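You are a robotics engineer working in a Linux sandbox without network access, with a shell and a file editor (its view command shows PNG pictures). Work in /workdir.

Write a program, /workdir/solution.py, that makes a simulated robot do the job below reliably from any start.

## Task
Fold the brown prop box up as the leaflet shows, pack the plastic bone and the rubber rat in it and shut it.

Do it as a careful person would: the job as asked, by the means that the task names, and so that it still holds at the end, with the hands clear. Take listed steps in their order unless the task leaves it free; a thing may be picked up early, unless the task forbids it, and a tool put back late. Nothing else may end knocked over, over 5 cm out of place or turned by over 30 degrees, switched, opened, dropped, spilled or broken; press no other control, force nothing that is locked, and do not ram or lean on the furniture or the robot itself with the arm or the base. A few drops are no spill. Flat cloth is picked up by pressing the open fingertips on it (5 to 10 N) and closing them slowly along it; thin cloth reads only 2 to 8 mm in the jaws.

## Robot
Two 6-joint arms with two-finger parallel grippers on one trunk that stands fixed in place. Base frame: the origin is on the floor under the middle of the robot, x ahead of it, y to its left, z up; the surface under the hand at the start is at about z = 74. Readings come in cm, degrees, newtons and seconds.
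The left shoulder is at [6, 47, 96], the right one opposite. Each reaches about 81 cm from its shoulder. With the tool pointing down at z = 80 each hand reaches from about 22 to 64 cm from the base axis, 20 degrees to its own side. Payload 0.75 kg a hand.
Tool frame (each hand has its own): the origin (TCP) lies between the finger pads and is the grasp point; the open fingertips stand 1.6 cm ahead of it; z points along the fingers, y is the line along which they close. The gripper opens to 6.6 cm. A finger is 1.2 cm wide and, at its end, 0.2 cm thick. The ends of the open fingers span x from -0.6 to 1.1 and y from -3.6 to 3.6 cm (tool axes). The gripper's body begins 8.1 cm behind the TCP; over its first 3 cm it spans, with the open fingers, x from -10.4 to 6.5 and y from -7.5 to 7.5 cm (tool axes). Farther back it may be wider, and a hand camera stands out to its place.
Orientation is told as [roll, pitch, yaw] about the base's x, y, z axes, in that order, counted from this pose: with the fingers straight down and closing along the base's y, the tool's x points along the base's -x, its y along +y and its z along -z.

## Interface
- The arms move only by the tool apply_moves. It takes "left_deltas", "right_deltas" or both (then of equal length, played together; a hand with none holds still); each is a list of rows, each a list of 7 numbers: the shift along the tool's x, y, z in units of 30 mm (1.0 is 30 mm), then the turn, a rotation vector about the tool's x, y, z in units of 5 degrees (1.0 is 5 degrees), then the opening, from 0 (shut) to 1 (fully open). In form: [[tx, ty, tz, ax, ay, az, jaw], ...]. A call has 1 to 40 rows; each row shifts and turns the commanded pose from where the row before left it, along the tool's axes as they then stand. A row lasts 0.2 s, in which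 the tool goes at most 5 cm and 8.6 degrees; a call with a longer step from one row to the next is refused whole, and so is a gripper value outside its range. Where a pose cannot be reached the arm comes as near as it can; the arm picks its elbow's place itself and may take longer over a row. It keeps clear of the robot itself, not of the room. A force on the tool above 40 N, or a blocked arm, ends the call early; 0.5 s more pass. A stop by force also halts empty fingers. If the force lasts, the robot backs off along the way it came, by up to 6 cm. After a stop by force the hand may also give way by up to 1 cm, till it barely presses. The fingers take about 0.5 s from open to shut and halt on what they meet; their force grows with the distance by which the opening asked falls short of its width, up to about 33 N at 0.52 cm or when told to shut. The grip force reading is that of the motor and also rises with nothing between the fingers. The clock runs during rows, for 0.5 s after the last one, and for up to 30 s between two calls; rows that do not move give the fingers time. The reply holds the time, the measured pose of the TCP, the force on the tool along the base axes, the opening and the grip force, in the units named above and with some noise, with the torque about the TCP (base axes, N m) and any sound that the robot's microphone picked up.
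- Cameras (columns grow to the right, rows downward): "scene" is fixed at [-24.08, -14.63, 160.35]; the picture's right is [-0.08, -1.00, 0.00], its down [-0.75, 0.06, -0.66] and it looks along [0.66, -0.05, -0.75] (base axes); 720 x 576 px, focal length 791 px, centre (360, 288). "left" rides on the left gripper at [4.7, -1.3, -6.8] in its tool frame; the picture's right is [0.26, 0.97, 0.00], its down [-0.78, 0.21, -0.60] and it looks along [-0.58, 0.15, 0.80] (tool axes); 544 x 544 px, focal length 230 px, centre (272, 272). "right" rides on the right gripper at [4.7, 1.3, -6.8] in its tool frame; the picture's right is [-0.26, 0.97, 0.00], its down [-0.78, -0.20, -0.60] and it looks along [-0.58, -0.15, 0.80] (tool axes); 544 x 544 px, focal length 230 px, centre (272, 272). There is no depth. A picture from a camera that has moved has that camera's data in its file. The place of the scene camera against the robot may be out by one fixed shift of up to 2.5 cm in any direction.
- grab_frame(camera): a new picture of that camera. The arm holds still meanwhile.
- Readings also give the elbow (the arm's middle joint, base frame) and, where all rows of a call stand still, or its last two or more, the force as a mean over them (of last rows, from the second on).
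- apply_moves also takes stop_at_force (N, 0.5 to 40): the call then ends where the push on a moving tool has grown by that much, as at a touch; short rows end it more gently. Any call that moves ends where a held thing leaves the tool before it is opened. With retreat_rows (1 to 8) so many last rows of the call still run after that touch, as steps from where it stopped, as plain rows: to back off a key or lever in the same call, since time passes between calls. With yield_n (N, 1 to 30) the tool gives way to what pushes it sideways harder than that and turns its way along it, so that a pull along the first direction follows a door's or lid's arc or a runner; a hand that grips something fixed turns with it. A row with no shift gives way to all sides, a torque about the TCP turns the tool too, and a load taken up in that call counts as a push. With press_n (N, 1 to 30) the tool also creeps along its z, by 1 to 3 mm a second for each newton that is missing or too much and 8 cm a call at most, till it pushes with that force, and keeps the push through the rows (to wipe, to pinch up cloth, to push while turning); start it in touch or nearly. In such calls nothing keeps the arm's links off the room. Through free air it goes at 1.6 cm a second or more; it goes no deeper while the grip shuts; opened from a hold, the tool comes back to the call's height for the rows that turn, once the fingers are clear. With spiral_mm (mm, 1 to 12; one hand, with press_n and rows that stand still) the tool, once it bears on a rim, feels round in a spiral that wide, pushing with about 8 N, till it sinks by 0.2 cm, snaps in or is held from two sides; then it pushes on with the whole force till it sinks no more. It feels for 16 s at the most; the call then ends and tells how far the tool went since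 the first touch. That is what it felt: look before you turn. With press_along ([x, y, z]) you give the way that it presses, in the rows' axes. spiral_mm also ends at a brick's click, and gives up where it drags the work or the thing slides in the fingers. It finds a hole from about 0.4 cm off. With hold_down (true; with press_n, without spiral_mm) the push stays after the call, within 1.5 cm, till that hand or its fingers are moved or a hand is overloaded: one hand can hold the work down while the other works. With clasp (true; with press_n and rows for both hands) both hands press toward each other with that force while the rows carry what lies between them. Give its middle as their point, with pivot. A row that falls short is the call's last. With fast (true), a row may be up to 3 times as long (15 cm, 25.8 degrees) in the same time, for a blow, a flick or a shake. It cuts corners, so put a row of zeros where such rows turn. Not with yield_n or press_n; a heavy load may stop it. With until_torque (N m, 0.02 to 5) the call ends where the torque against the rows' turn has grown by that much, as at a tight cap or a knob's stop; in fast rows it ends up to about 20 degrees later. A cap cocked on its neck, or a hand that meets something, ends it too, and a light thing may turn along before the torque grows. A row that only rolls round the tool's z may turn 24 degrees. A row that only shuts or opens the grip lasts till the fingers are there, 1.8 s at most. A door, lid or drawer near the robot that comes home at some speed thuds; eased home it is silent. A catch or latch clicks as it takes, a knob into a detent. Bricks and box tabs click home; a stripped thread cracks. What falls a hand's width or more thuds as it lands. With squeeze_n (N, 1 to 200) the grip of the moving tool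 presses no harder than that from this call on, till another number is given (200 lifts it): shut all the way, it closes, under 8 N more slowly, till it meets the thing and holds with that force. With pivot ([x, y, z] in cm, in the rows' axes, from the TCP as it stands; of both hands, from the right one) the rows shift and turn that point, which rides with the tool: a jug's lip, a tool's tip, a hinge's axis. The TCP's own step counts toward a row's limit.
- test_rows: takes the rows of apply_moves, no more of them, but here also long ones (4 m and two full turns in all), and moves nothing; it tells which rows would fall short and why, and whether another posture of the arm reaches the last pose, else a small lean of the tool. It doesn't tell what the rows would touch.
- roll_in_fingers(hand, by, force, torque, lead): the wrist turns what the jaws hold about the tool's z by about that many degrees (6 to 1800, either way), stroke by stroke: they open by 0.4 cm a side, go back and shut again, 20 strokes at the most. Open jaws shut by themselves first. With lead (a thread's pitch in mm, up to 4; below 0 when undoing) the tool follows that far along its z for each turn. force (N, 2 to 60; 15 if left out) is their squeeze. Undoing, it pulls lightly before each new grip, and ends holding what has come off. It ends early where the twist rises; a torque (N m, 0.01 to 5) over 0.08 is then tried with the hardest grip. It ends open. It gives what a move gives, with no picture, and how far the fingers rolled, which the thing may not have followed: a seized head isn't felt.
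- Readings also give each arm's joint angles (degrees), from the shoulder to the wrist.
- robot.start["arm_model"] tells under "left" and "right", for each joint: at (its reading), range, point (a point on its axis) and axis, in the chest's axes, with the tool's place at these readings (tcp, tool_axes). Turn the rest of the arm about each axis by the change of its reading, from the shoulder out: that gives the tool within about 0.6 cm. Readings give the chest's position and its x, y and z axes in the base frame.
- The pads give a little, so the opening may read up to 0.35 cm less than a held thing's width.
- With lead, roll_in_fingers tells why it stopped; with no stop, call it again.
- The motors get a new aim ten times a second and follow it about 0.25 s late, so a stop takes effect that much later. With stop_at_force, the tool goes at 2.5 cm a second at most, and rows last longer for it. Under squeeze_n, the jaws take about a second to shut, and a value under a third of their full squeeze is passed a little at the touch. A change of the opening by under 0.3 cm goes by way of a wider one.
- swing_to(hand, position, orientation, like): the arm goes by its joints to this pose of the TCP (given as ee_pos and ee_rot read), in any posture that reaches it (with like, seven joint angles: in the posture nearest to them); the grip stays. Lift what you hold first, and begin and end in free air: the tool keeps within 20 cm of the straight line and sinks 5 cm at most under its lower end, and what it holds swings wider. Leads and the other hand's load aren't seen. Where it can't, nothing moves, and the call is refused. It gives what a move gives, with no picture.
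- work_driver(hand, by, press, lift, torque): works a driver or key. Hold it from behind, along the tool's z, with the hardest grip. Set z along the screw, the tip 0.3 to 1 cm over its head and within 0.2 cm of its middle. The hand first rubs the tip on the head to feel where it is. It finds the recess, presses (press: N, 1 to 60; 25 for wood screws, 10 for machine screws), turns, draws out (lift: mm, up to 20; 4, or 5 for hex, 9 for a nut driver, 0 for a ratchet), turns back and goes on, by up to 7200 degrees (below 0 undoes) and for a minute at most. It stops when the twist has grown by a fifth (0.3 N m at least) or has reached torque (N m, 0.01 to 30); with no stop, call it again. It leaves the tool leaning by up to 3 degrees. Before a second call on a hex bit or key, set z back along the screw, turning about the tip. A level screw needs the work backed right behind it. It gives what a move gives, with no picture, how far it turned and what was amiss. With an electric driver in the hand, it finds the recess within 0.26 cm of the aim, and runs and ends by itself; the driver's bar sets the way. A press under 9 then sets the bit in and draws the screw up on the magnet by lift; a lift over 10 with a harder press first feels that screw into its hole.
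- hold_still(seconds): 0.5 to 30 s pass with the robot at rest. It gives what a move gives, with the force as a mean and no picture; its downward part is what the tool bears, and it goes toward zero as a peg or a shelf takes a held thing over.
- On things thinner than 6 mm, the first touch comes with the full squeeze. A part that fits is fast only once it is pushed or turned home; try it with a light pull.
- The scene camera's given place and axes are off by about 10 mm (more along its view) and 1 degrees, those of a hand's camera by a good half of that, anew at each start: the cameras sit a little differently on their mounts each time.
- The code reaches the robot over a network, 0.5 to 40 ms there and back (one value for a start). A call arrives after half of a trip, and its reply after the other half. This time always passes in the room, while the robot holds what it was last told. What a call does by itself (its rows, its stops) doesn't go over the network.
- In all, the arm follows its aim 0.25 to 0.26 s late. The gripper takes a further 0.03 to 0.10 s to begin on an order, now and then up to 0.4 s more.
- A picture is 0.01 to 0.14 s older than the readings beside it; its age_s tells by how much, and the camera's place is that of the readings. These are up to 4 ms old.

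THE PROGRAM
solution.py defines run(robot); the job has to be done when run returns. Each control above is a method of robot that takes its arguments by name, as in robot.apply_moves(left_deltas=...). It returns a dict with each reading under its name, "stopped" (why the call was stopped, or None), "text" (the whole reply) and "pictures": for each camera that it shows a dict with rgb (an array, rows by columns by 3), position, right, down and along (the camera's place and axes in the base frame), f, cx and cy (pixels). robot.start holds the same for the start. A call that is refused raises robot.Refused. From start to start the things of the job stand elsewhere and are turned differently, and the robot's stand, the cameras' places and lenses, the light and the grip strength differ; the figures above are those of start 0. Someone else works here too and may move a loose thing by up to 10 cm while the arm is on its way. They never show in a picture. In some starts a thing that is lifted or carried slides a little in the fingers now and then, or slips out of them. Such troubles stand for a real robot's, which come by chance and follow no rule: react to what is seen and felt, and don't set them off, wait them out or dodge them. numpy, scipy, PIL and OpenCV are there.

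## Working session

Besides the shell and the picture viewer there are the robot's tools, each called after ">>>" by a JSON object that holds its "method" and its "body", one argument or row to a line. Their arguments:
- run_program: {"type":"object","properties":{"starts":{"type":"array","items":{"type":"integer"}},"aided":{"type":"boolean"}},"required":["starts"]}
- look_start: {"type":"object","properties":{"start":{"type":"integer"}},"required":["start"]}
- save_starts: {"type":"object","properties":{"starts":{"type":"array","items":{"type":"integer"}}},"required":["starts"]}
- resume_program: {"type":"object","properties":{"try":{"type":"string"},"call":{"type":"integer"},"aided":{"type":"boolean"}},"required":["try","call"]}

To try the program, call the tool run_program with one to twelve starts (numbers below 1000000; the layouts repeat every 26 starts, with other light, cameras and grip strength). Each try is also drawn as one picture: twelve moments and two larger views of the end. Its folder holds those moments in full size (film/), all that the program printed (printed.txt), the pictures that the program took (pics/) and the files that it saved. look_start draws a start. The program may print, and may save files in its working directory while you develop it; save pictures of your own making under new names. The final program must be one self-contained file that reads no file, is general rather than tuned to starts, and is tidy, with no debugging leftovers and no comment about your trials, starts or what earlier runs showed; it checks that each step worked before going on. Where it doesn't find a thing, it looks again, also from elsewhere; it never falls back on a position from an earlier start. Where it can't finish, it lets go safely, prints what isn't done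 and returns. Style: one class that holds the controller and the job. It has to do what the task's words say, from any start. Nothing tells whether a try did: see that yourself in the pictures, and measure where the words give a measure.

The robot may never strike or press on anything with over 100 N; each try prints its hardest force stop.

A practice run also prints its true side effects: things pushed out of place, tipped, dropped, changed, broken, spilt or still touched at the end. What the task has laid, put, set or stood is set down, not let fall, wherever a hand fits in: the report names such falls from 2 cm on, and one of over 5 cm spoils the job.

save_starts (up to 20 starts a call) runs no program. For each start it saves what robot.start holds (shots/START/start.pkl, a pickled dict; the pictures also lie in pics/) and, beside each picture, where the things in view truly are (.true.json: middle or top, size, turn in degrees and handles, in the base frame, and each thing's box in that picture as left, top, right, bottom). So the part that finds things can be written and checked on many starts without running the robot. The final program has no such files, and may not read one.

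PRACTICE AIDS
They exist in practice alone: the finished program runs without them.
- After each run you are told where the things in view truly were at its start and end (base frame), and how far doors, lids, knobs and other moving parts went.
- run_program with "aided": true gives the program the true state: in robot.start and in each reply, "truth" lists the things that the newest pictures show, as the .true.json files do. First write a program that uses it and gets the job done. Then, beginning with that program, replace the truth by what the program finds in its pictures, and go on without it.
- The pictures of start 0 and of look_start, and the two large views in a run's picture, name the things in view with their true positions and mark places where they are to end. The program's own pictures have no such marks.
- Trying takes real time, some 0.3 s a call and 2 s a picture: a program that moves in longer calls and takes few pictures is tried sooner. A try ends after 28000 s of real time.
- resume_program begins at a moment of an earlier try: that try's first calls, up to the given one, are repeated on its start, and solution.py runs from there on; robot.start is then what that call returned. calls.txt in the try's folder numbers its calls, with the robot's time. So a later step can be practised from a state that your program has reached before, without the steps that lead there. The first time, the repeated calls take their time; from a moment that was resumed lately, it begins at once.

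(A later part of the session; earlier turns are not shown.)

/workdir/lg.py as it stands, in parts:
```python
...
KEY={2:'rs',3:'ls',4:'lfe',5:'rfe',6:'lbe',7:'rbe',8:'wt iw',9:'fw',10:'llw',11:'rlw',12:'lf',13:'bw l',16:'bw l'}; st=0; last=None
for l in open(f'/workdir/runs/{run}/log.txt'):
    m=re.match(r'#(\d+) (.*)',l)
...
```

```bash
cd /workdir; ls runs | tail -12; grep TRIAL runs/077_start*/log.txt | sed 's#runs/077_##; s#/log.txt##' | cut -c1-200
```

```text
074_start51
074_start9
075_start29
076_start29
077_start23
077_start29
077_start31
077_start36
077_start37
077_start48
077_start51
077_start9
start23:#51 TRIAL rs 5 (5.6,6.9,7.3,14.3) 0.1 (0,1) 16 1
start23:#59 TRIAL rs 6 (5.2,6.5,13.2,13.2) 0.3 (0,1) 16 1
start23:#67 TRIAL rs 0 (5.5,6.4,12.8,13.6) 0.2 (0,1) 16 1
start23:#75 TRIAL rs 1 (5.6,7.3,12.8,14.4) 0.1 (0,1) 16 1
start23:#85 TRIAL rs 2 (4.3,7.5,0.0,0.0) 0.0 (0,1) 16 1
start23:#104 TRIAL rs 3 (5.6,6.9,13.7,13.5) 0.1 (0,1) 10 1
start23:#113 TRIAL rs 4 (5.1,6.6,0.0,0.0) 0.2 (0,1) 16 1
start23:#132 TRIAL ls 3 (5.2,7.0,0.0,0.0) 0.3 (0,1) 10 1
start23:#140 TRIAL ls 4 (5.4,7.3,13.2,12.8) 0.2 (0,-1) 10 -1
start23:#148 TRIAL ls 5 (5.3,7.1,7.0,13.8) 0.1 (0,-1) 10 -1
start23:#156 TRIAL ls 6 (4.2,6.3,0.0,0.0) 0.0 (0,-1) 10 -1
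start23:#175 TRIAL ls 0 (5.4,7.1,13.0,12.7) 0.2 (0,-1) 10 -1
start23:#183 TRIAL ls 1 (5.5,6.8,12.7,14.2) 0.3 (0,-1) 10 -1
start23:#192 TRIAL ls 2 (4.3,8.8,13.6,12.7) 0.0 (0,-1) 10 -1
start23:#211 TRIAL llw 1 (5.5,6.7,0.0,0.0) 0.3 (0,-1) 12 -1
start23:#219 TRIAL llw 2 (4.2,4.4,13.2,13.1) 0.3 (0,-1) 12 -1
start23:#227 TRIAL llw 3 (5.4,7.4,13.4,12.6) 0.3 (0,-1) 12 -1
start23:#235 TRIAL llw 4 (5.5,7.6,12.8,13.2) 0.6 (0,-1) 12 -1
start23:#243 TRIAL llw 5 (5.4,6.7,7.2,14.1) 0.2 (0,-1) 12 -1
start23:#262 TRIAL llw 6 (4.4,6.6,13.1,13.3) 0.3 (0,-1) 12 -1
start23:#270 TRIAL llw 0 (5.5,7.0,12.7,13.0) 0.5 (0,-1) 12 -1
start29:#58 TRIAL rs 6 (5.1,5.7,0.1,0.0) 1.0 (0,-1) 10 1
start29:#66 TRIAL rs 0 (5.1,8.7,14.7,13.6) 0.3 (0,-1) 10 1
start29:#74 TRIAL rs 1 (5.2,6.2,14.9,14.6) 0.2 (0,-1) 10 1
start29:#84 TRIAL rs 2 (4.6,3.2,0.0,0.0) 0.0 (0,-1) 10 1
start29:#103 TRIAL rs 3 (5.3,7.1,14.5,13.3) 0.1 (0,-1) 10 1
start29:#111 TRIAL rs 4 (5.2,6.5,0.0,0.0) 0.2 (0,-1) 10 1
start29:#119 TRIAL rs 5 (5.2,5.1,7.7,13.7) 0.2 (0,-1) 10 1
start29:#138 TRIAL ls 4 (5.3,8.9,12.9,11.2) 0.2 (0,1) 10 -1
start29:#148 TRIAL ls 5 (5.2,6.4,8.9,11.5) 0.1 (0,-1) 16 -1
start29:#156 TRIAL ls 6 (4.0,1.0,1.0,0.0) 0.0 (0,1) 16 -1
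start29:#164 TRIAL ls 0 (5.3,8.2,0.0,0.0) 0.4 (0,1) 16 -1
start29:#183 TRIAL ls 1 (5.4,7.7,0.1,0.0) 0.4 (0,1) 16 -1
start29:#191 TRIAL ls 2 (4.0,1.1,1.1,0.0) 0.0 (0,-1) 16 -1
start29:#201 TRIAL ls 3 (5.3,5.9,0.1,0.0) 0.8 (0,1) 16 -1
start29:#211 TRIAL llw 2 (4.1,7.6,13.6,12.1) 0.4 (0,1) 12 -1
start29:#219 TRIAL llw 3 (5.4,8.1,9.0,10.8) 0.3 (0,1) 12 -1
start29:#238 TRIAL llw 4 (5.4,4.8,14.3,11.7) 0.5 (0,1) 12 -1
start29:#246 TRIAL llw 5 (5.5,9.0,7.1,13.3) 0.4 (0,1) 12 -1
start29:#254 TRIAL llw 6 (4.2,7.5,14.9,12.3) 0.4 (0,1) 12 -1
start29:#273 TRIAL llw 0 (5.5,5.7,12.5,10.0) 0.3 (0,1) 12 -1
start29:#281 TRIAL llw 1 (5.4,5.6,0.1,0.0) 0.3 (0,1) 12 -1
start31:#41 TRIAL rs 4 (5.3,5.8,0.1,0.0) 0.3 (0,1) 10 1
start31:#49 TRIAL rs 5 (5.3,8.0,6.7,13.8) 0.1 (0,1) 10 1
start31:#55 TRIAL rs 6 (4.0,0.0,0.0,0.0) 0.0 (0,1) 10 1
start31:#63 TRIAL rs 0 (5.7,6.0,16.1,13.8) 0.3 (0,1) 16 1
start31:#71 TRIAL rs 1 (5.6,8.3,15.5,13.8) 0.1 (0,1) 16 1
start31:#77 TRIAL rs 2 (3.8,0.0,0.0,0.0) 0.0 (0,1) 16 1
start31:#116 TRIAL rs 3 (5.5,8.3,15.9,13.3) 0.2 (0,1) 16 1
start31:#133 TRIAL ls 2 (4.1,3.0,3.0,0.0) 0.0 (0,-1) 10 -1
start31:#141 TRIAL ls 3 (5.2,6.4,0.1,0.0) 0.2 (0,-1) 10 -1
start31:#149 TRIAL ls 4 (5.3,6.3,15.6,12.6) 0.3 (0,-1) 10 -1
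start31:#157 TRIAL ls 5 (5.3,5.2,7.5,12.9) 0.1 (0,-1) 10 -1
start31:#165 TRIAL ls 6 (4.2,8.4,16.6,12.6) 0.0 (0,-1) 10 -1
start31:#184 TRIAL ls 0 (5.4,7.3,0.1,0.0) 0.2 (0,-1) 10 -1
start31:#192 TRIAL ls 1 (5.5,5.7,0.0,0.0) 0.2 (0,-1) 10 -1
start31:#202 TRIAL llw 0 (5.3,9.5,7.1,10.0) 0.3 (0,1) 18 -1
start31:#210 TRIAL llw 1 (5.3,5.6,0.0,0.0) 0.7 (0,1) 18 -1
start31:#229 TRIAL llw 2 (4.2,6.6,0.1,0.0) 0.4 (0,-1) 12 -1
start31:#237 TRIAL llw 3 (5.3,7.7,6.7,10.1) 0.3 (0,-1) 12 -1
start31:#245 TRIAL llw 4 (5.4,7.2,15.3,12.4) 0.3 (0,-1) 12 -1
start31:#253 TRIAL llw 5 (5.5,5.7,8.8,13.5) 0.2 (0,-1) 12 -1
start31:#261 TRIAL llw 6 (4.3,5.7,14.4,11.2) 0.3 (0,-1) 12 -1
start36:#41 TRIAL rs 6 (4.5,7.3,13.4,12.1) 0.1 (0,1) 10 1
start36:#49 TRIAL rs 0 (5.3,7.5,13.6,12.6) 0.1 (0,1) 16 1
start36:#57 TRIAL rs 1 (5.4,6.2,13.6,13.6) 0.3 (0,1) 16 1
start36:#66 TRIAL rs 2 (3.9,0.0,0.0,0.0) 0.0 (0,1) 16 -1
start36:#74 TRIAL rs 3 (5.4,7.1,13.9,12.2) 0.2 (0,1) 16 -1
start36:#94 TRIAL rs 4 (5.3,7.6,13.3,13.0) 0.3 (0,1) 10 1
start36:#102 TRIAL rs 5 (5.4,6.7,7.2,13.9) 0.3 (0,1) 10 1
start36:#112 TRIAL ls 4 (5.5,7.4,13.9,12.3) 0.1 (0,1) 10 1
start36:#120 TRIAL ls 5 (5.3,6.9,7.1,12.9) 0.2 (0,1) 10 1
start36:#128 TRIAL ls 6 (4.3,8.6,13.9,12.7) 0.0 (0,1) 10 1
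start36:#136 TRIAL ls 0 (5.3,7.1,13.2,12.8) 0.3 (0,1) 10 1
start36:#144 TRIAL ls 1 (5.3,6.5,13.1,13.9) 0.4 (0,1) 10 1
start36:#152 TRIAL ls 2 (4.2,6.6,13.9,12.9) 0.0 (0,1) 10 1
start36:#171 TRIAL ls 3 (5.3,7.2,13.6,12.7) 0.2 (0,1) 10 1
start36:#181 TRIAL llw 2 (4.4,9.1,13.7,13.8) 0.3 (0,-1) 12 -1
start36:#189 TRIAL llw 3 (5.5,6.9,12.5,13.7) 0.2 (0,-1) 12 -1
start36:#197 TRIAL llw 4 (5.5,6.4,12.7,13.9) 0.2 (0,-1) 12 -1
start36:#216 TRIAL llw 5 (5.6,6.9,7.2,13.8) 0.3 (0,-1) 12 -1
start36:#225 TRIAL llw 6 (4.4,6.5,13.2,13.5) 0.3 (0,-1) 12 -1
start36:#233 TRIAL llw 0 (5.5,6.7,12.7,13.4) 0.4 (0,-1) 12 -1
start36:#241 TRIAL llw 1 (5.6,7.2,12.9,14.8) 0.3 (0,-1) 12 -1
start37:#52 TRIAL rs 5 (5.1,8.4,6.6,13.3) 0.2 (0,-1) 10 1
start37:#60 TRIAL rs 6 (4.8,7.5,14.2,12.6) 0.3 (0,-1) 10 1
start37:#68 TRIAL rs 0 (5.3,7.4,13.4,13.4) 0.4 (0,-1) 10 1
start37:#76 TRIAL rs 1 (5.4,6.3,0.1,0.0) 0.2 (0,-1) 10 1
start37:#86 TRIAL rs 2 (4.1,3.1,0.0,0.0) 0.0 (0,-1) 10 1
start37:#94 TRIAL rs 3 (5.1,7.7,13.8,13.0) 0.3 (0,-1) 10 1
start37:#114 TRIAL rs 4 (5.1,7.9,14.2,13.6) 0.5 (0,-1) 10 1
start37:#133 TRIAL ls 3 (5.4,8.4,0.0,0.0) 0.3 (0,-1) 10 -1
start37:#142 TRIAL ls 4 (5.4,8.4,12.7,12.4) 0.3 (0,-1) 10 -1
start37:#150 TRIAL ls 5 (5.4,6.6,9.1,13.8) 0.1 (0,-1) 10 -1
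start37:#158 TRIAL ls 6 (4.4,8.0,0.0,0.0) 0.0 (0,-1) 10 -1
start37:#166 TRIAL ls 0 (5.4,6.7,14.0,12.6) 0.2 (0,-1) 10 -1
start37:#185 TRIAL ls 1 (5.5,8.5,0.0,0.0) 0.4 (0,-1) 10 -1
start37:#191 TRIAL ls 2 (3.9,0.0,0.0,0.0) 0.0 (0,-1) 10 -1
start37:#201 TRIAL llw 1 (5.5,6.4,0.1,0.0) 0.4 (0,1) 18 -1
start37:#209 TRIAL llw 2 (4.2,9.9,13.4,12.5) 0.4 (0,1) 18 -1
start37:#228 TRIAL llw 3 (5.4,8.1,8.2,9.9) 0.3 (0,-1) 12 -1
start37:#236 TRIAL llw 4 (5.3,7.7,13.3,12.6) 0.8 (0,-1) 12 -1
start37:#244 TRIAL llw 5 (5.4,8.5,6.9,13.7) 0.2 (0,-1) 12 -1
start37:#252 TRIAL llw 6 (4.3,5.7,14.2,11.9) 0.4 (0,-1) 12 -1
start37:#260 TRIAL llw 0 (5.3,5.3,10.0,11.6) 0.3 (0,-1) 12 -1
start48:#51 TRIAL rs 1 (5.2,6.3,12.2,13.3) 0.2 (0,-1) 10 -1
start48:#57 TRIAL rs 2 (3.8,0.1,0.1,0.0) 0.0 (0,-1) 10 -1
start48:#66 TRIAL rs 3 (5.4,8.0,0.1,0.0) 0.5 (0,1) 10 1
start48:#74 TRIAL rs 4 (5.2,6.7,12.2,13.9) 0.2 (0,1) 10 1
start48:#82 TRIAL rs 5 (5.2,8.2,7.2,13.6) 0.2 (0,1) 10 1
start48:#90 TRIAL rs 6 (4.4,6.9,0.1,0.0) 0.0 (0,1) 10 1
start48:#98 TRIAL rs 0 (5.4,6.2,0.1,0.0) 0.7 (0,1) 10 1
start48:#115 TRIAL ls 6 (3.9,0.1,0.1,0.0) 0.0 (0,-1) 10 -1
start48:#123 TRIAL ls 0 (5.2,6.9,0.1,0.0) 0.0 (0,-1) 10 -1
start48:#131 TRIAL ls 1 (5.4,5.9,0.1,0.0) 0.1 (0,-1) 10 -1
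start48:#137 TRIAL ls 2 (4.0,0.1,0.1,0.0) 0.0 (0,-1) 10 -1
start48:#157 TRIAL ls 3 (5.3,6.7,0.1,0.0) 0.8 (0,-1) 10 -1
start48:#165 TRIAL ls 4 (5.3,7.3,11.8,12.4) 0.2 (0,-1) 10 -1
start48:#173 TRIAL ls 5 (5.3,6.7,7.5,12.6) 0.3 (0,-1) 10 -1
start48:#183 TRIAL llw 4 (5.2,6.5,0.0,0.0) 1.1 (0,1) 18 -1
start48:#202 TRIAL llw 5 (5.5,6.6,7.7,13.8) 0.2 (0,-1) 12 -1
start48:#210 TRIAL llw 6 (4.2,6.5,12.3,11.3) 1.0 (0,-1) 12 -1
start48:#218 TRIAL llw 0 (5.4,6.3,0.1,0.0) 0.8 (0,-1) 12 -1
start48:#226 TRIAL llw 1 (5.4,6.6,0.0,0.0) 0.2 (0,-1) 12 -1
start48:#234 TRIAL llw 2 (4.2,5.0,0.1,0.0) 0.1 (0,-1) 12 -1
start48:#253 TRIAL llw 3 (5.4,7.1,0.1,0.0) 0.7 (0,-1) 12 -1
start51:#50 TRIAL rs 5 (5.5,8.8,7.0,13.9) 0.1 (0,1) 16 1
start51:#61 TRIAL rs 6 (4.9,8.6,0.2,0.0) 0.3 (0,1) 16 1
start51:#75 TRIAL rs 1 (5.5,8.2,14.9,13.9) 0.1 (0,1) 16 -1
start51:#88 TRIAL rs 2 (4.2,7.4,13.5,11.9) 0.0 (0,1) 16 1
start51:#109 TRIAL rs 3 (5.5,7.4,14.8,12.8) 0.2 (0,1) 10 1
start51:#117 TRIAL rs 4 (5.4,5.2,14.3,13.2) 0.2 (0,1) 16 1
start51:#136 TRIAL ls 3 (5.2,8.0,14.7,12.5) 0.1 (0,-1) 10 -1
start51:#144 TRIAL ls 4 (5.2,8.3,14.5,12.5) 0.2 (0,-1) 10 -1
start51:#152 TRIAL ls 5 (5.3,7.4,5.6,13.1) 0.2 (0,-1) 10 -1
start51:#160 TRIAL ls 6 (4.4,4.6,15.5,13.0) 0.0 (0,-1) 10 -1
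start51:#181 TRIAL ls 0 (5.3,5.2,12.3,12.9) 0.3 (0,-1) 10 -1
start51:#189 TRIAL ls 1 (5.4,5.3,0.0,0.0) 0.2 (0,-1) 10 -1
start51:#197 TRIAL ls 2 (4.2,7.9,14.8,13.0) 0.0 (0,-1) 10 -1
start51:#216 TRIAL llw 1 (5.4,8.7,12.7,14.4) 0.3 (0,-1) 12 -1
start51:#224 TRIAL llw 2 (4.3,12.2,15.3,12.8) 0.3 (0,-1) 12 -1
start51:#232 TRIAL llw 3 (5.4,7.9,14.9,13.0) 0.2 (0,-1) 12 -1
start51:#252 TRIAL llw 4 (5.4,8.3,14.2,12.5) 0.2 (0,-1) 12 -1
start51:#260 TRIAL llw 5 (5.4,8.2,6.7,13.4) 0.3 (0,-1) 12 -1
start51:#268 TRIAL llw 6 (4.5,7.8,15.3,13.3) 0.4 (0,-1) 12 -1
start51:#288 TRIAL llw 0 (5.5,5.9,14.3,12.7) 0.2 (0,-1) 12 -1
start9:#50 TRIAL rs 5 (5.4,7.5,7.2,13.8) 0.2 (0,-1) 10 1
start9:#58 TRIAL rs 6 (5.1,7.9,13.9,12.7) 0.1 (0,-1) 10 1
start9:#66 TRIAL rs 0 (5.4,7.8,14.8,13.7) 0.2 (0,-1) 10 1
start9:#76 TRIAL rs 1 (5.4,7.6,14.8,14.3) 0.2 (0,1) 10 1
start9:#84 TRIAL rs 2 (4.6,0.0,0.0,0.0) 0.0 (0,1) 16 1
start9:#93 TRIAL rs 3 (5.5,7.0,15.1,13.3) 0.1 (0,1) 16 1
start9:#112 TRIAL rs 4 (5.4,9.0,14.8,13.6) 0.1 (0,-1) 10 1
start9:#131 TRIAL ls 3 (5.4,9.1,0.1,0.0) 0.4 (0,-1) 16 -1
start9:#141 TRIAL ls 4 (5.3,7.4,14.2,12.8) 0.3 (0,1) 10 -1
start9:#149 TRIAL ls 5 (5.4,9.1,9.0,12.1) 0.1 (0,1) 16 -1
start9:#157 TRIAL ls 6 (4.4,6.8,15.6,12.2) 0.0 (0,1) 16 -1
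start9:#176 TRIAL ls 0 (5.4,7.8,0.0,0.0) 0.4 (0,1) 16 -1
start9:#184 TRIAL ls 1 (5.4,7.5,0.1,0.0) 0.3 (0,1) 16 -1
start9:#192 TRIAL ls 2 (4.2,7.7,0.0,0.0) 0.0 (0,1) 16 -1
start9:#202 TRIAL llw 1 (5.3,7.3,0.0,0.0) 0.3 (0,-1) 12 1
start9:#210 TRIAL llw 2 (4.2,8.6,14.7,12.5) 0.3 (0,-1) 12 1
start9:#232 TRIAL llw 3 (5.4,8.5,14.9,12.1) 0.3 (0,-1) 12 1
start9:#240 TRIAL llw 4 (5.4,4.8,14.5,12.7) 0.2 (0,-1) 12 1
start9:#248 TRIAL llw 5 (5.3,5.6,0.1,0.0) 0.5 (0,-1) 12 1
start9:#256 TRIAL llw 6 (4.2,8.2,15.4,11.7) 0.4 (0,1) 12 -1
start9:#277 TRIAL llw 0 (5.3,5.2,14.4,11.7) 0.2 (0,-1) 12 1
```

```bash
cd /workdir; wc -l fin/*.py; cat fin/x3.py; cat fin/x2.py
```

```text
   303 fin/a_geom.py
   272 fin/b_vision.py
    78 fin/c_room.py
    59 fin/d_ways.py
   336 fin/e_steps.py
   393 fin/f_core.py
   222 fin/g_plan.py
   343 fin/h_fold.py
   169 fin/i_pack.py
    57 fin/j_run.py
     9 fin/x1.py
     2 fin/x2.py
    35 fin/x3.py
    75 fin/z_dev.py
  2353 total
VAR=[dict(),dict(inw=0),dict(dip=-3.5,psq=14),dict(toe=10),dict(slant=3,toe=2),dict(sq=9,inw=.5),dict(light=1,dip=-2)]
def trial(s,name,flap,dip=-1,toe=4,slant=None,inw=1,psq=8,sq=15,light=0):
    def a(): s.note(s.robot.grab_frame(camera='scene')); return s.T[name]['now']
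    if slant: flap=replace(flap,slant=slant)
    flap=flap.toed(toe); inside=max(-2.4,flap.length+.85-OPEN); level=dip-np.degrees(.22/flap.span(inside,0,0)); width,way=flap.span(inside,level,0),partial(flap.way,inside,.2)
    k=(5-dip-1)/5; p0=7 if light else 21
    s.seat(flap,inside,0,min(OPEN,width+1),level,p0)
    if light:
        s.move('right',way(level,width,width,7,3),way(level,width,width-.6,7,3),way(level,width,width-1,12,2),*[way(level+r*k,width,width-1.8,p,inward=i*inw) for r,_,p,i in PINCHING[3:]],squeeze_n=psq)
    else:
        s.move('right',way(level,width,width,21,3),*[way(level+r*k,width,width-b,p,inward=i*inw) for r,b,p,i in PINCHING],squeeze_n=psq)
    w1,g1=s.width('right'),s.reply['right_grip_force']; place=inside+max(0,width-w1-.15); top=11*flap.length/(flap.length-min(0,place)); ways=[]; r0=level+5*k; a2=0
    if g1>3:
        for roll in np.linspace(r0+3,top,2):
            peak=roll+np.degrees(np.arcsin(-place*sin(roll)/flap.length)); width=flap.span(place,roll,peak); ways.append(way(roll,width,width-1.5,26,inward=6*inw))
        s.move('right',*ways,squeeze_n=sq); s.wait(1.2); r0=top
    g2=s.reply['right_grip_force']; a2=a() if g2>3 else 0
    s.move('right',way(r0,OPEN,press=12,rows=4),flap.way(inside,1.2,r0,OPEN,rows=2),flap.way(inside,7,0,OPEN),learn=False)
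    return w1,g1,g2,a2
def run(robot):
    s=Dev(robot); s.verb={}; s.last=99; s.survey(); s.study('right',7); s.store(); n=int(os.getcwd().split('start')[-1])
    for j,name in enumerate(('right side','left side','left lid wing')):
        for i in np.roll(range(len(VAR)),n+2*j):
            try:
                flap,=s.arrange(name,Flap.outlooks); r=trial(s,name,flap,**VAR[i]); s.disturbed(); s.locate('right',flap.outlooks())
                rest=s.T[name]['now']; s.say('TRIAL',short(name),i,V(r),f'{rest:.1f}',V(flap.along[:2],0),flap.slant,flap.corner)
                if rest>3: break
            except Stuck as e: s.say('STUCK',e); s.let_go()
    name='left lid wing'; s.expect(name,s.T[name]['now'],1); st=s.stroke; count=[0]
    def stroke(f,a,*k,**kw):
        count[0]+=1
        if count[0]>4 or a>33: raise Stuck('enough')
        s.verbose=2*(a>12); r=st(f,a,*k,**kw); s.verbose=0; return r
    s.stroke=stroke
    with suppress(Stuck): s.crease(name,90,84,WING_BENDING)
def run(robot):
    Dev(robot).go(verbose={8:2,13:2,14:1,15:1,16:2})
```

```bash
cd /workdir; cat fin/h_fold.py
```

```text
    # ------------------------------------------------------------ folding with one hand

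    def seat(self, flap, inside, angle, width, roll, press):
        """Set the inner fingertip on the card and the outer one beside the panel's edge."""
        origin, frame = self.frame()
        beyond = .3 * unit((origin + frame @ flap.hinge - SHOULDER['right']) * [1, 1, 0]) @ frame
        self.approach('right', *(flap.way(inside, z, roll, width).shifted(beyond) for z in (7, flap.length * sin(angle) + 1.5, 1.2)))
        self.move('right', flap.way(inside, .2, roll, width, press=3, rows=3), flap.way(inside, .2, roll, width, press=press, rows=4))

    def stroke(self, flap, angle, squeeze, dip, toe=4, top=42, on_to=0, hold=4):
        """Pinch the panel's edge and roll the hand, so that friction lifts it.  Gives the angle reached, or None if it slips."""
        flap = flap.toed(toe)
        inside = max(-2.4, flap.length * cos(angle) + .85 + .25 * (angle > 12) - OPEN)
        level = (dip - np.degrees(.22 / flap.span(inside, 0, angle))) * (angle < 20)
        width, way = flap.span(inside, level, angle), partial(flap.way, inside, .2)
        self.seat(flap, inside, angle, min(OPEN, width + 1), level, PINCHING[0][2])
        pinch = [way(level + roll, width, width - bite, press, inward=inward) for roll, bite, press, inward in PINCHING]
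        self.move('right', way(level, width, width, PINCHING[0][2], 3), *pinch, squeeze_n=8)
        place = inside + (angle < 28) * max(0, width - self.width('right') - .15)       # the card may have slid under the inner finger
        roll, peak, ways, eased = level + PINCHING[-1][0], angle, [], 19
        caught = angle > 28 or self.reply['right_grip_force'] > 3

        def against(a, roll, bite, press):
            return way(roll, flap.gap(place, roll, a), flap.gap(place, roll, a) - bite, press)

        if caught:
            for roll in np.linspace(roll + 3, top, int(top / 4)):
                peak = roll + np.degrees(np.arcsin(min(.95, sin(angle) - place * sin(roll) / flap.length)))
                width = flap.span(place, roll, peak)
                ways.append(way(roll, width, width - 1.5, np.interp(roll, [20, 42], [26, 22]), inward=6))
            self.move('right', *ways, squeeze_n=squeeze)
            caught = self.reply['right_grip_force'] > 3 or peak > top + 35
        if caught:
            if on_to > peak > top + 40:
                self.move('right', *(against(a, top, .3, eased) for a in np.linspace(peak, on_to, 8)), squeeze_n=22, learn=False)
                peak = on_to
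            self.wait(hold)
        rest = max(angle, .55 * (peak - 25))
        wide, half = min(OPEN, flap.gap(place, 0, rest) + 1.2), roll / 2 * (peak <= 90)
        if peak > 90:
            back = [against(a, np.interp(a, [rest, 90, peak], [0, 5, top]), -.3, eased) for a in np.linspace(peak, rest, 12)[1:]]
        else:
            back = [way(roll - 1, width, press=15), way(roll - 2, wide, press=14, rows=4), way(half, wide, press=10)]
        self.move('right', *back, way(half, wide, press=10, rows=2), flap.way(inside, 1.2, half, wide, rows=3),
                  flap.way(inside, 7, 0, wide), learn=False)
        return peak if caught else None

    def overbend(self, flap, angle, schedule, hold):
        """Bend a half-raised panel far beyond upright and hold it there, so that it springs back to upright."""
        inside, press = max(-4.3, flap.length * cos(angle) - 5.8), schedule[0][2]
        wide = min(OPEN, flap.gap(inside, 0, angle) + 1)
        self.seat(flap, inside, angle, wide, 0, press)
        angles, rolls, presses = np.array([(angle, 0, press)] + [row for row in schedule if row[0] > angle + 4]).T

        def against(a, bite, share):
            roll = np.interp(a, angles, rolls)
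            width = flap.gap(inside, roll, a)
            return flap.way(inside, .2, roll, width, width - bite, share * np.interp(a, angles, presses))

        sweep = np.linspace(angle, angles[-1], int((angles[-1] - angle) / 5) + 2)
        self.move('right', *(against(a, .2, 1) for a in sweep), squeeze_n=30, learn=False)
        self.wait(hold)
        self.move('right', *(against(a, 0, .8) for a in sweep[::-2] if a > .6 * angles[-1] - 14),
                  flap.way(inside, .2, 0, wide, press=press / 2, rows=3), learn=False)
        self.move('right', flap.way(inside, 1, 0, wide, rows=3), flap.way(inside, 7, 0, wide))
        return angles[-1]

    def sprung_back(self, name, before, peak, spread=5):
        """A crease has been bent to `peak`, if all went well; otherwise it is as before."""
        hoped = max(before, .62 * (peak - 12))
        self.disturbed()
        self.expect(name, .35 * before + .65 * hoped, max(spread, (hoped - before) / 3))

    def crease(self, name, goal, enough, schedule):
        """Work a panel up until it stands at `goal` by itself."""
        slips = overbends = 0
        for _ in range(12):
            flap, = self.arrange(name, Flap.outlooks)
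            angle = self.angle(name)
            if angle < 55:
                peak = self.stroke(flap, angle, 15 if angle < 28 else 11, DIPS[slips], on_to=min(125, 1.67 * goal + 20))
            else:
                peak, overbends = self.overbend(flap, angle, schedule, 7 + 6 * overbends), overbends + 1
            slips += peak is None
            self.sprung_back(name, angle, peak or 30, 9)
            for ear in (other for other in NAMES if PANELS[other][0] == name and angle >= 55):
                self.expect(ear, self.angle(ear) - 2, 4.5)
            if self.angle(name) < 28:
                self.locate('right', flap.side_looks())
                self.fresh = None
            self.locate('right', flap.outlooks())
            if self.angle(name) >= goal or slips == len(DIPS) or overbends == 2:
                break
        if self.angle(name) < enough:
            raise Stuck(f'the {name} does not stay up')

    def turn_ear(self, name):
        """Sweep an ear in, past its place, until it stays across the end of the tray."""
        for attempt in range(5):
            second = bool(self.angle(name) > 24)
            ear = self.arrange(name, lambda *ears: ears[second].outlooks())[second]
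            ear = replace(ear, wall=self.angle(PANELS[name][0]))
            angle, peak = self.angle(name), ear.sweep[-1][1] + 5 * max(0, attempt - 1) * second
            start = angle if second else angle - 14
            self.approach('right', *(ear.astride(start, z) for z in (8.5, 6, 1.5)), ear.way(start, 1, wider=3))
            self.move('right', ear.way(start, press=3, rows=3, wider=3), ear.way(start, press=11, rows=3, wider=3))
            self.move('right', *(ear.way(a, press=11, wider=max(0, angle - a) / 5) for a in np.linspace(start, peak, int((peak - start) / 6))),
                      squeeze_n=15, learn=False)
            self.wait(6 if second else .5)
            rest = .6 * (peak - 14) - 4
            self.move('right', *(ear.way(a, press=6) for a in np.linspace(peak, rest, 5)), ear.way(rest, press=4.5, rows=2, wider=1),
                      ear.way(rest, 1.2, rows=3, wider=1), ear.way(rest, 8, wider=1), learn=False)
            self.sprung_back(name, angle, peak - 10)
            self.disturbed(.5, 4)
            self.locate('right', replace(ear, sweep=EAR_SWEEPS[1]).outlooks())
            if self.angle(name) > 73 - 3 * max(0, attempt - 1):
                return
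        raise Stuck(f'the {name} does not stay in')

    def inner_slope(self):
        """The angle from the top of the front wall to the free edge of the inner wall."""
        inner = self.angle('inner wall')
        return self.angle('wall top') + atan2(4.58 * sin(inner), .68 + 4.58 * cos(inner))

    def lift_inner_edge(self):
        """Raise the edge of the inner wall just enough for a finger to get under it."""
        for dip in DIPS:
            flap, = self.arrange('inner wall', Flap.outlooks)
            lifted = self.stroke(flap, max(0, self.inner_slope()), 12, dip, top=30, hold=3) is not None
            self.disturbed()
            for name in ('wall top', 'inner wall'):
                self.expect(name, self.angle(name) + 3 * lifted, 3.5)
            self.locate('right', flap.outlooks())
            if self.inner_slope() >= (7 if lifted else 11):
                return
        if self.inner_slope() < 4:
            raise Stuck('the inner wall cannot be lifted')

    # ------------------------------------------------------------ folding with both hands

    def hold(self, hand, way, press):
        self.travel(hand, way.raised(11))
        self.touch_down(hand, replace(way, push=-press * UP))
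        self.disturbed(.3, 1)

    def bend_wall_top(self):
        """With the front wall held flat, bend the inner wall up at the crease on top of the front wall."""
        for goal in (7, 12, 16):
            if self.inner_slope() < goal:
                self.lift_inner_edge()
            left, holder = self.arrange('wall top', Across.front_outlooks)
            self.hold('right', holder, 25)
            self.locate('left', left.front_outlooks())
            start = self.inner_slope()
            self.move('left', left.front((22, 7), 46, 2.5), left.front((21, 2), 46, 2.5), left.front((20, .2), 46, 2.5, push=(0, -2), rows=4))
            self.move('left', *map(left.under_inner_wall, np.r_[0, np.linspace(min(start, 42), 42, 4)]), learn=False)
            for places in (TOP_BENDING[:3], TOP_BENDING[3:]):
                self.move('left', *(left.under_inner_wall(*place) for place in places), learn=False)
            self.wait(5)
            self.move('left', left.under_inner_wall(90), left.under_inner_wall(60), left.front((20, 3), 50, 3.5),
                      left.front((20, 8), 46, 3.5), learn=False)
            self.lift_off('right')
            self.sprung_back('wall top', start, 96)
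            self.expect('inner wall', 15, 4)
            self.locate('left', left.front_outlooks())
            if self.inner_slope() > 40:
                return
        raise Stuck('the top of the front wall does not bend')

    def lift_front_wall(self, left):
        """Pull the front wall up by the inner wall, far enough for the fingers to get behind it."""
        for _ in range(3):
            if self.angle('front wall') > 13:
                return
            grip = partial(left.round_inner_wall, top=self.inner_slope())
            wall = self.angle('front wall')
            self.move('left', grip(wall, width=3.2, out=8), grip(wall, width=3.2, out=4))
            self.move('left', grip(wall, width=3.2), grip(wall, width=0, rows=5), grip(wall, width=0, rows=3), squeeze_n=25, learn=False)
            self.move('left', *(grip(a, width=0, lift=min(6, a / 3)) for a in (max(wall, 10), 20, 30, 36)))
            self.wait(3)
            self.move('left', grip(22, width=0), grip(22, width=3.2, rows=4), grip(22, width=3.2, out=5))
            self.disturbed(.3, 1)
            self.expect('front wall', 15, 7)
            self.locate('left', left.front_outlooks())
        if self.angle('front wall') < 10:
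            raise Stuck('the front wall does not come up')

    def roll_in(self, left):
        """Stand the front wall up and turn the inner wall down over the ears."""
        wall = self.angle('front wall')
        if wall < 38:
            self.move('left', left.front((17.3, 8), 30), left.front((16, 3.5), 42), left.front((15, 1.2), 50))
            for angles in ((wall - 5, wall + 5, wall + 15), (max(48, wall + 20), 60), (72, 80, 86)):
                self.move('left', *map(left.under_front_wall, angles))
            self.wait(3)
            self.move('left', left.under_front_wall(65), left.under_front_wall(45, .5), left.rolling_in(0, 1.5))
        else:
            self.move('left', left.rolling_in(0, 4), left.rolling_in(0, 1.5))
        for stage in range(len(ROLLING) - 1):
            self.move('left', *map(left.rolling_in, np.linspace(stage, stage + 1, 6)[stage > 0:]), squeeze_n=40, learn=False)
        self.move('left', left.front((8.85, .1), 6, 3.3, push=(-2, -5), rows=5), left.front((8.85, 0), 6, 3.3, push=(-2, -7), rows=3), learn=False)
        for width, jaw, press in ((2.4, 2.4, 4), (1.7, 1.6, 3), (1.1, .8, 0), (1, 0, 0)):
            self.move('left', left.front((8.85, .1), 5, width, jaw, (0, -press), 5), learn=False)
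        self.move('left', left.front((9, .6), 5, 1.3, 0, rows=2), left.front((9.6, .8), 5, 2.6, rows=4), learn=False)

    def pull_home(self, left):
        """Squeeze the rolled wall at its foot and pull it down until its tabs click into the base."""
        self.move('left', left.front((9.6, .9), 1, 2.6, rows=3))
        for squeeze, pulls in ((10, (16,)), (33, (15, 28, 10, 30))):
            self.move('left', left.front((8.85, .9), 1, 1, .8, rows=5), left.front((8.85, .9), 1, 1, 0, rows=5), squeeze_n=squeeze, learn=False)
            for pull in pulls:
                if self.heard.count('click') < 2:
                    self.move('left', left.front((8.85, .7), 1, 1, 0, (0, -pull), 5), learn=False)
        self.move('left', left.front((8.85, .9), 1, 1, 0, rows=3), left.front((9.6, 1), 2, 2.6, rows=4), left.front((9.6, 7.5), 6, 2.6))

    def press_rim(self):
        """Press the top of the rolled wall flat."""
        way, = self.arrange('wall rim', lambda way: [way.raised(8)])
        self.move('right', way.raised(5), way.raised(1))
        for press in (5, 15, 25):
            self.move('right', replace(way, push=-press * UP, rows=4), learn=False)
        self.lift_off('right', 8)
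        self.disturbed(.5, 1.5)
        self.locate('right', [way.raised(8)])

    def roll_front_wall(self):
        for _ in range(3):
            left, holder = self.arrange('front wall', Across.front_outlooks)
            self.hold('right', holder, 25)
            self.locate('left', left.front_outlooks())
            if self.angle('front wall') < 78:
                self.lift_front_wall(left)
                self.roll_in(left)
            else:
                self.move('left', left.front((9.6, 8), 3, 2.8), left.front((9.6, 4), 2, 2.8))
            self.pull_home(left)
            self.lift_off('right')
            self.disturbed(.6, 1.5)
            locked = 'click' in self.heard
            for name, angle, spread in (('front wall', 89, 12), ('wall top', 82, 6), ('inner wall', 97, 12), ('left side', 90, 3),
                                        ('right side', 90, 3), ('left front ear', 90, 4), ('right front ear', 90, 4)):
                self.expect(name, angle, 1.5 if locked else spread)
            self.locate('left', left.front_outlooks())
            if self.angle('front wall') > 78:
                self.press_rim()
                if 'click' in self.heard:
                    self.expect('wall top', 92, 2)
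                    self.expect('inner wall', 88, 2)
                    self.locked = True
                    return
        raise Stuck('the tabs of the front wall do not lock')

    def raise_back_wall(self):
        """With the base held down, swing the lid up by its flap, which creases the back wall."""
        for _ in range(3):
            right, holder = self.arrange('back wall', lambda right, _: right.flap_outlooks(self.angle('back wall'), self.angle('lid flap')))
            if 'left' not in self.studied:
                self.study('left', 5)
            self.hold('left', holder, 20)
            start = self.angle('back wall') + self.angle('lid')
            self.locate('right', right.flap_outlooks(start, self.angle('lid flap')))
            grip = partial(right.round_lid_flap, flap=self.angle('lid flap'))
            self.move('right', grip(start, width=3.5, out=7), grip(start, width=3.5, out=3))
            self.move('right', grip(start, width=3.5), grip(start, width=0, rows=5), grip(start, width=0), squeeze_n=15, learn=False)
            for rises in ((8, 16), (24, 35), (50, 65), (80,)):
                self.move('right', *(grip(max(rise, start), width=0, lift=1) for rise in rises))
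            self.wait(3)
            self.move('right', grip(60, width=0), grip(40, width=0), grip(40, width=3.5, rows=4), grip(40, width=3.5, out=5))
            self.lift_off('left')
            self.disturbed(.6, 1.5)
            self.expect('back wall', 22, 8)
            self.expect('lid', 3, 4.5)
            self.locate('right', right.flap_outlooks(30, self.angle('lid flap')))
            if self.angle('back wall') + self.angle('lid') > 18:
                return
        raise Stuck('the back wall does not come up')

    def lid_is_shut(self):
        return self.angle('back wall') + self.angle('lid') > 168

    def hold_front_wall(self, left):
        """Press on the front wall's outer edge; fingers that slip astride the wall would tilt the box, so they are set afresh."""
        for out in (0, .2, .4):
            self.locate('left', [replace(left.on_wall_top(11, 4), jaw=OPEN)])
            self.move('left', left.on_wall_top(8, 2.5, rows=4), left.on_wall_top(5.6, 1.2))
            self.move('left', left.on_wall_top(5.55, out - .1, rows=4))
            self.move('left', left.on_wall_top(5.2, out, 3, rows=3), left.on_wall_top(5.2, out, 20, rows=5))
            self.disturbed(.3, 1)
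            if self.here('left', measured=True).p[2] > left.on_wall_top(4.7).p[2]:
                return
            self.release_front_wall(left)
        raise Stuck('the front wall cannot be held')

    def release_front_wall(self, left):
        self.move('left', replace(left.on_wall_top(5.2, rows=4), jaw=1.6), replace(left.on_wall_top(5.8, 1.5, rows=3), jaw=1.8), left.on_wall_top(11, 7))

    def press_lid(self, right):
        self.move('right', right.on_lid(5.7, 7), right.on_lid(5.6, 12), learn=False)
        self.wait(10)
        self.move('right', right.on_lid(5.9, rows=3), right.on_lid(7, rows=3), right.on_lid(14), right.over_lid())

    def check_lid(self):
        """Look at the lid after it has had time to spring open, and keep the posture that explains the picture best."""
        self.wait(8)
        self.disturbed(1, 2.5)
        shot, before, results = self.shoot('right'), (self.state, self.doubt), []
        for posture in LID_POSTURES:
            self.state, self.doubt = (x.copy() for x in before)
            for name, belief in zip(('back wall', 'lid', 'lid flap'), posture):
                self.expect(name, *belief)
            fits = self.update(shot, slack=0)
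            results.append((self.agreement(shot) + 20 * fits, fits, self.state, self.doubt))
        _, fits, self.state, self.doubt = max(results, key=lambda result: result[0])
        if not fits:
            self.find_box('right')

    def shut(self):
        """Hold the front wall, swing the lid over, tuck its flap in behind the wall and press it home."""
        for _ in range(3):
            right, left = self.arrange('lid', lambda right, _: right.lid_outlooks())
            self.hold_front_wall(left)
            self.locate('right', right.lid_outlooks())
            wall, lid = self.angle('back wall'), self.angle('lid')
            behind = right.behind_lid(wall, lid, 13, -65, push=0, off=4)
            self.travel('right', right.between((-36, 24), -40))
            self.move('right', right.between((min(-33, behind.p[1] - 4), behind.p[2] + 2), -65), behind)
            for ways in right.closing(wall, lid, self.angle('lid flap')):
                self.move('right', *ways, squeeze_n=40, learn=False)
            self.release_front_wall(left)
            self.move('right', right.tucking(8, 8.4, (0, -5), 1.2), learn=False)
            self.press_lid(right)
            for name in ('back wall', 'lid', 'left back ear', 'right back ear'):
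                self.expect(name, 90, 2)
            self.park('left')
            self.check_lid()
            if 158 < self.angle('back wall') + self.angle('lid') < 173:
                self.travel('right', right.on_lid(13))
                self.press_lid(right)
                self.check_lid()
            if self.lid_is_shut():
                return
        raise Stuck('the lid does not stay shut')
```

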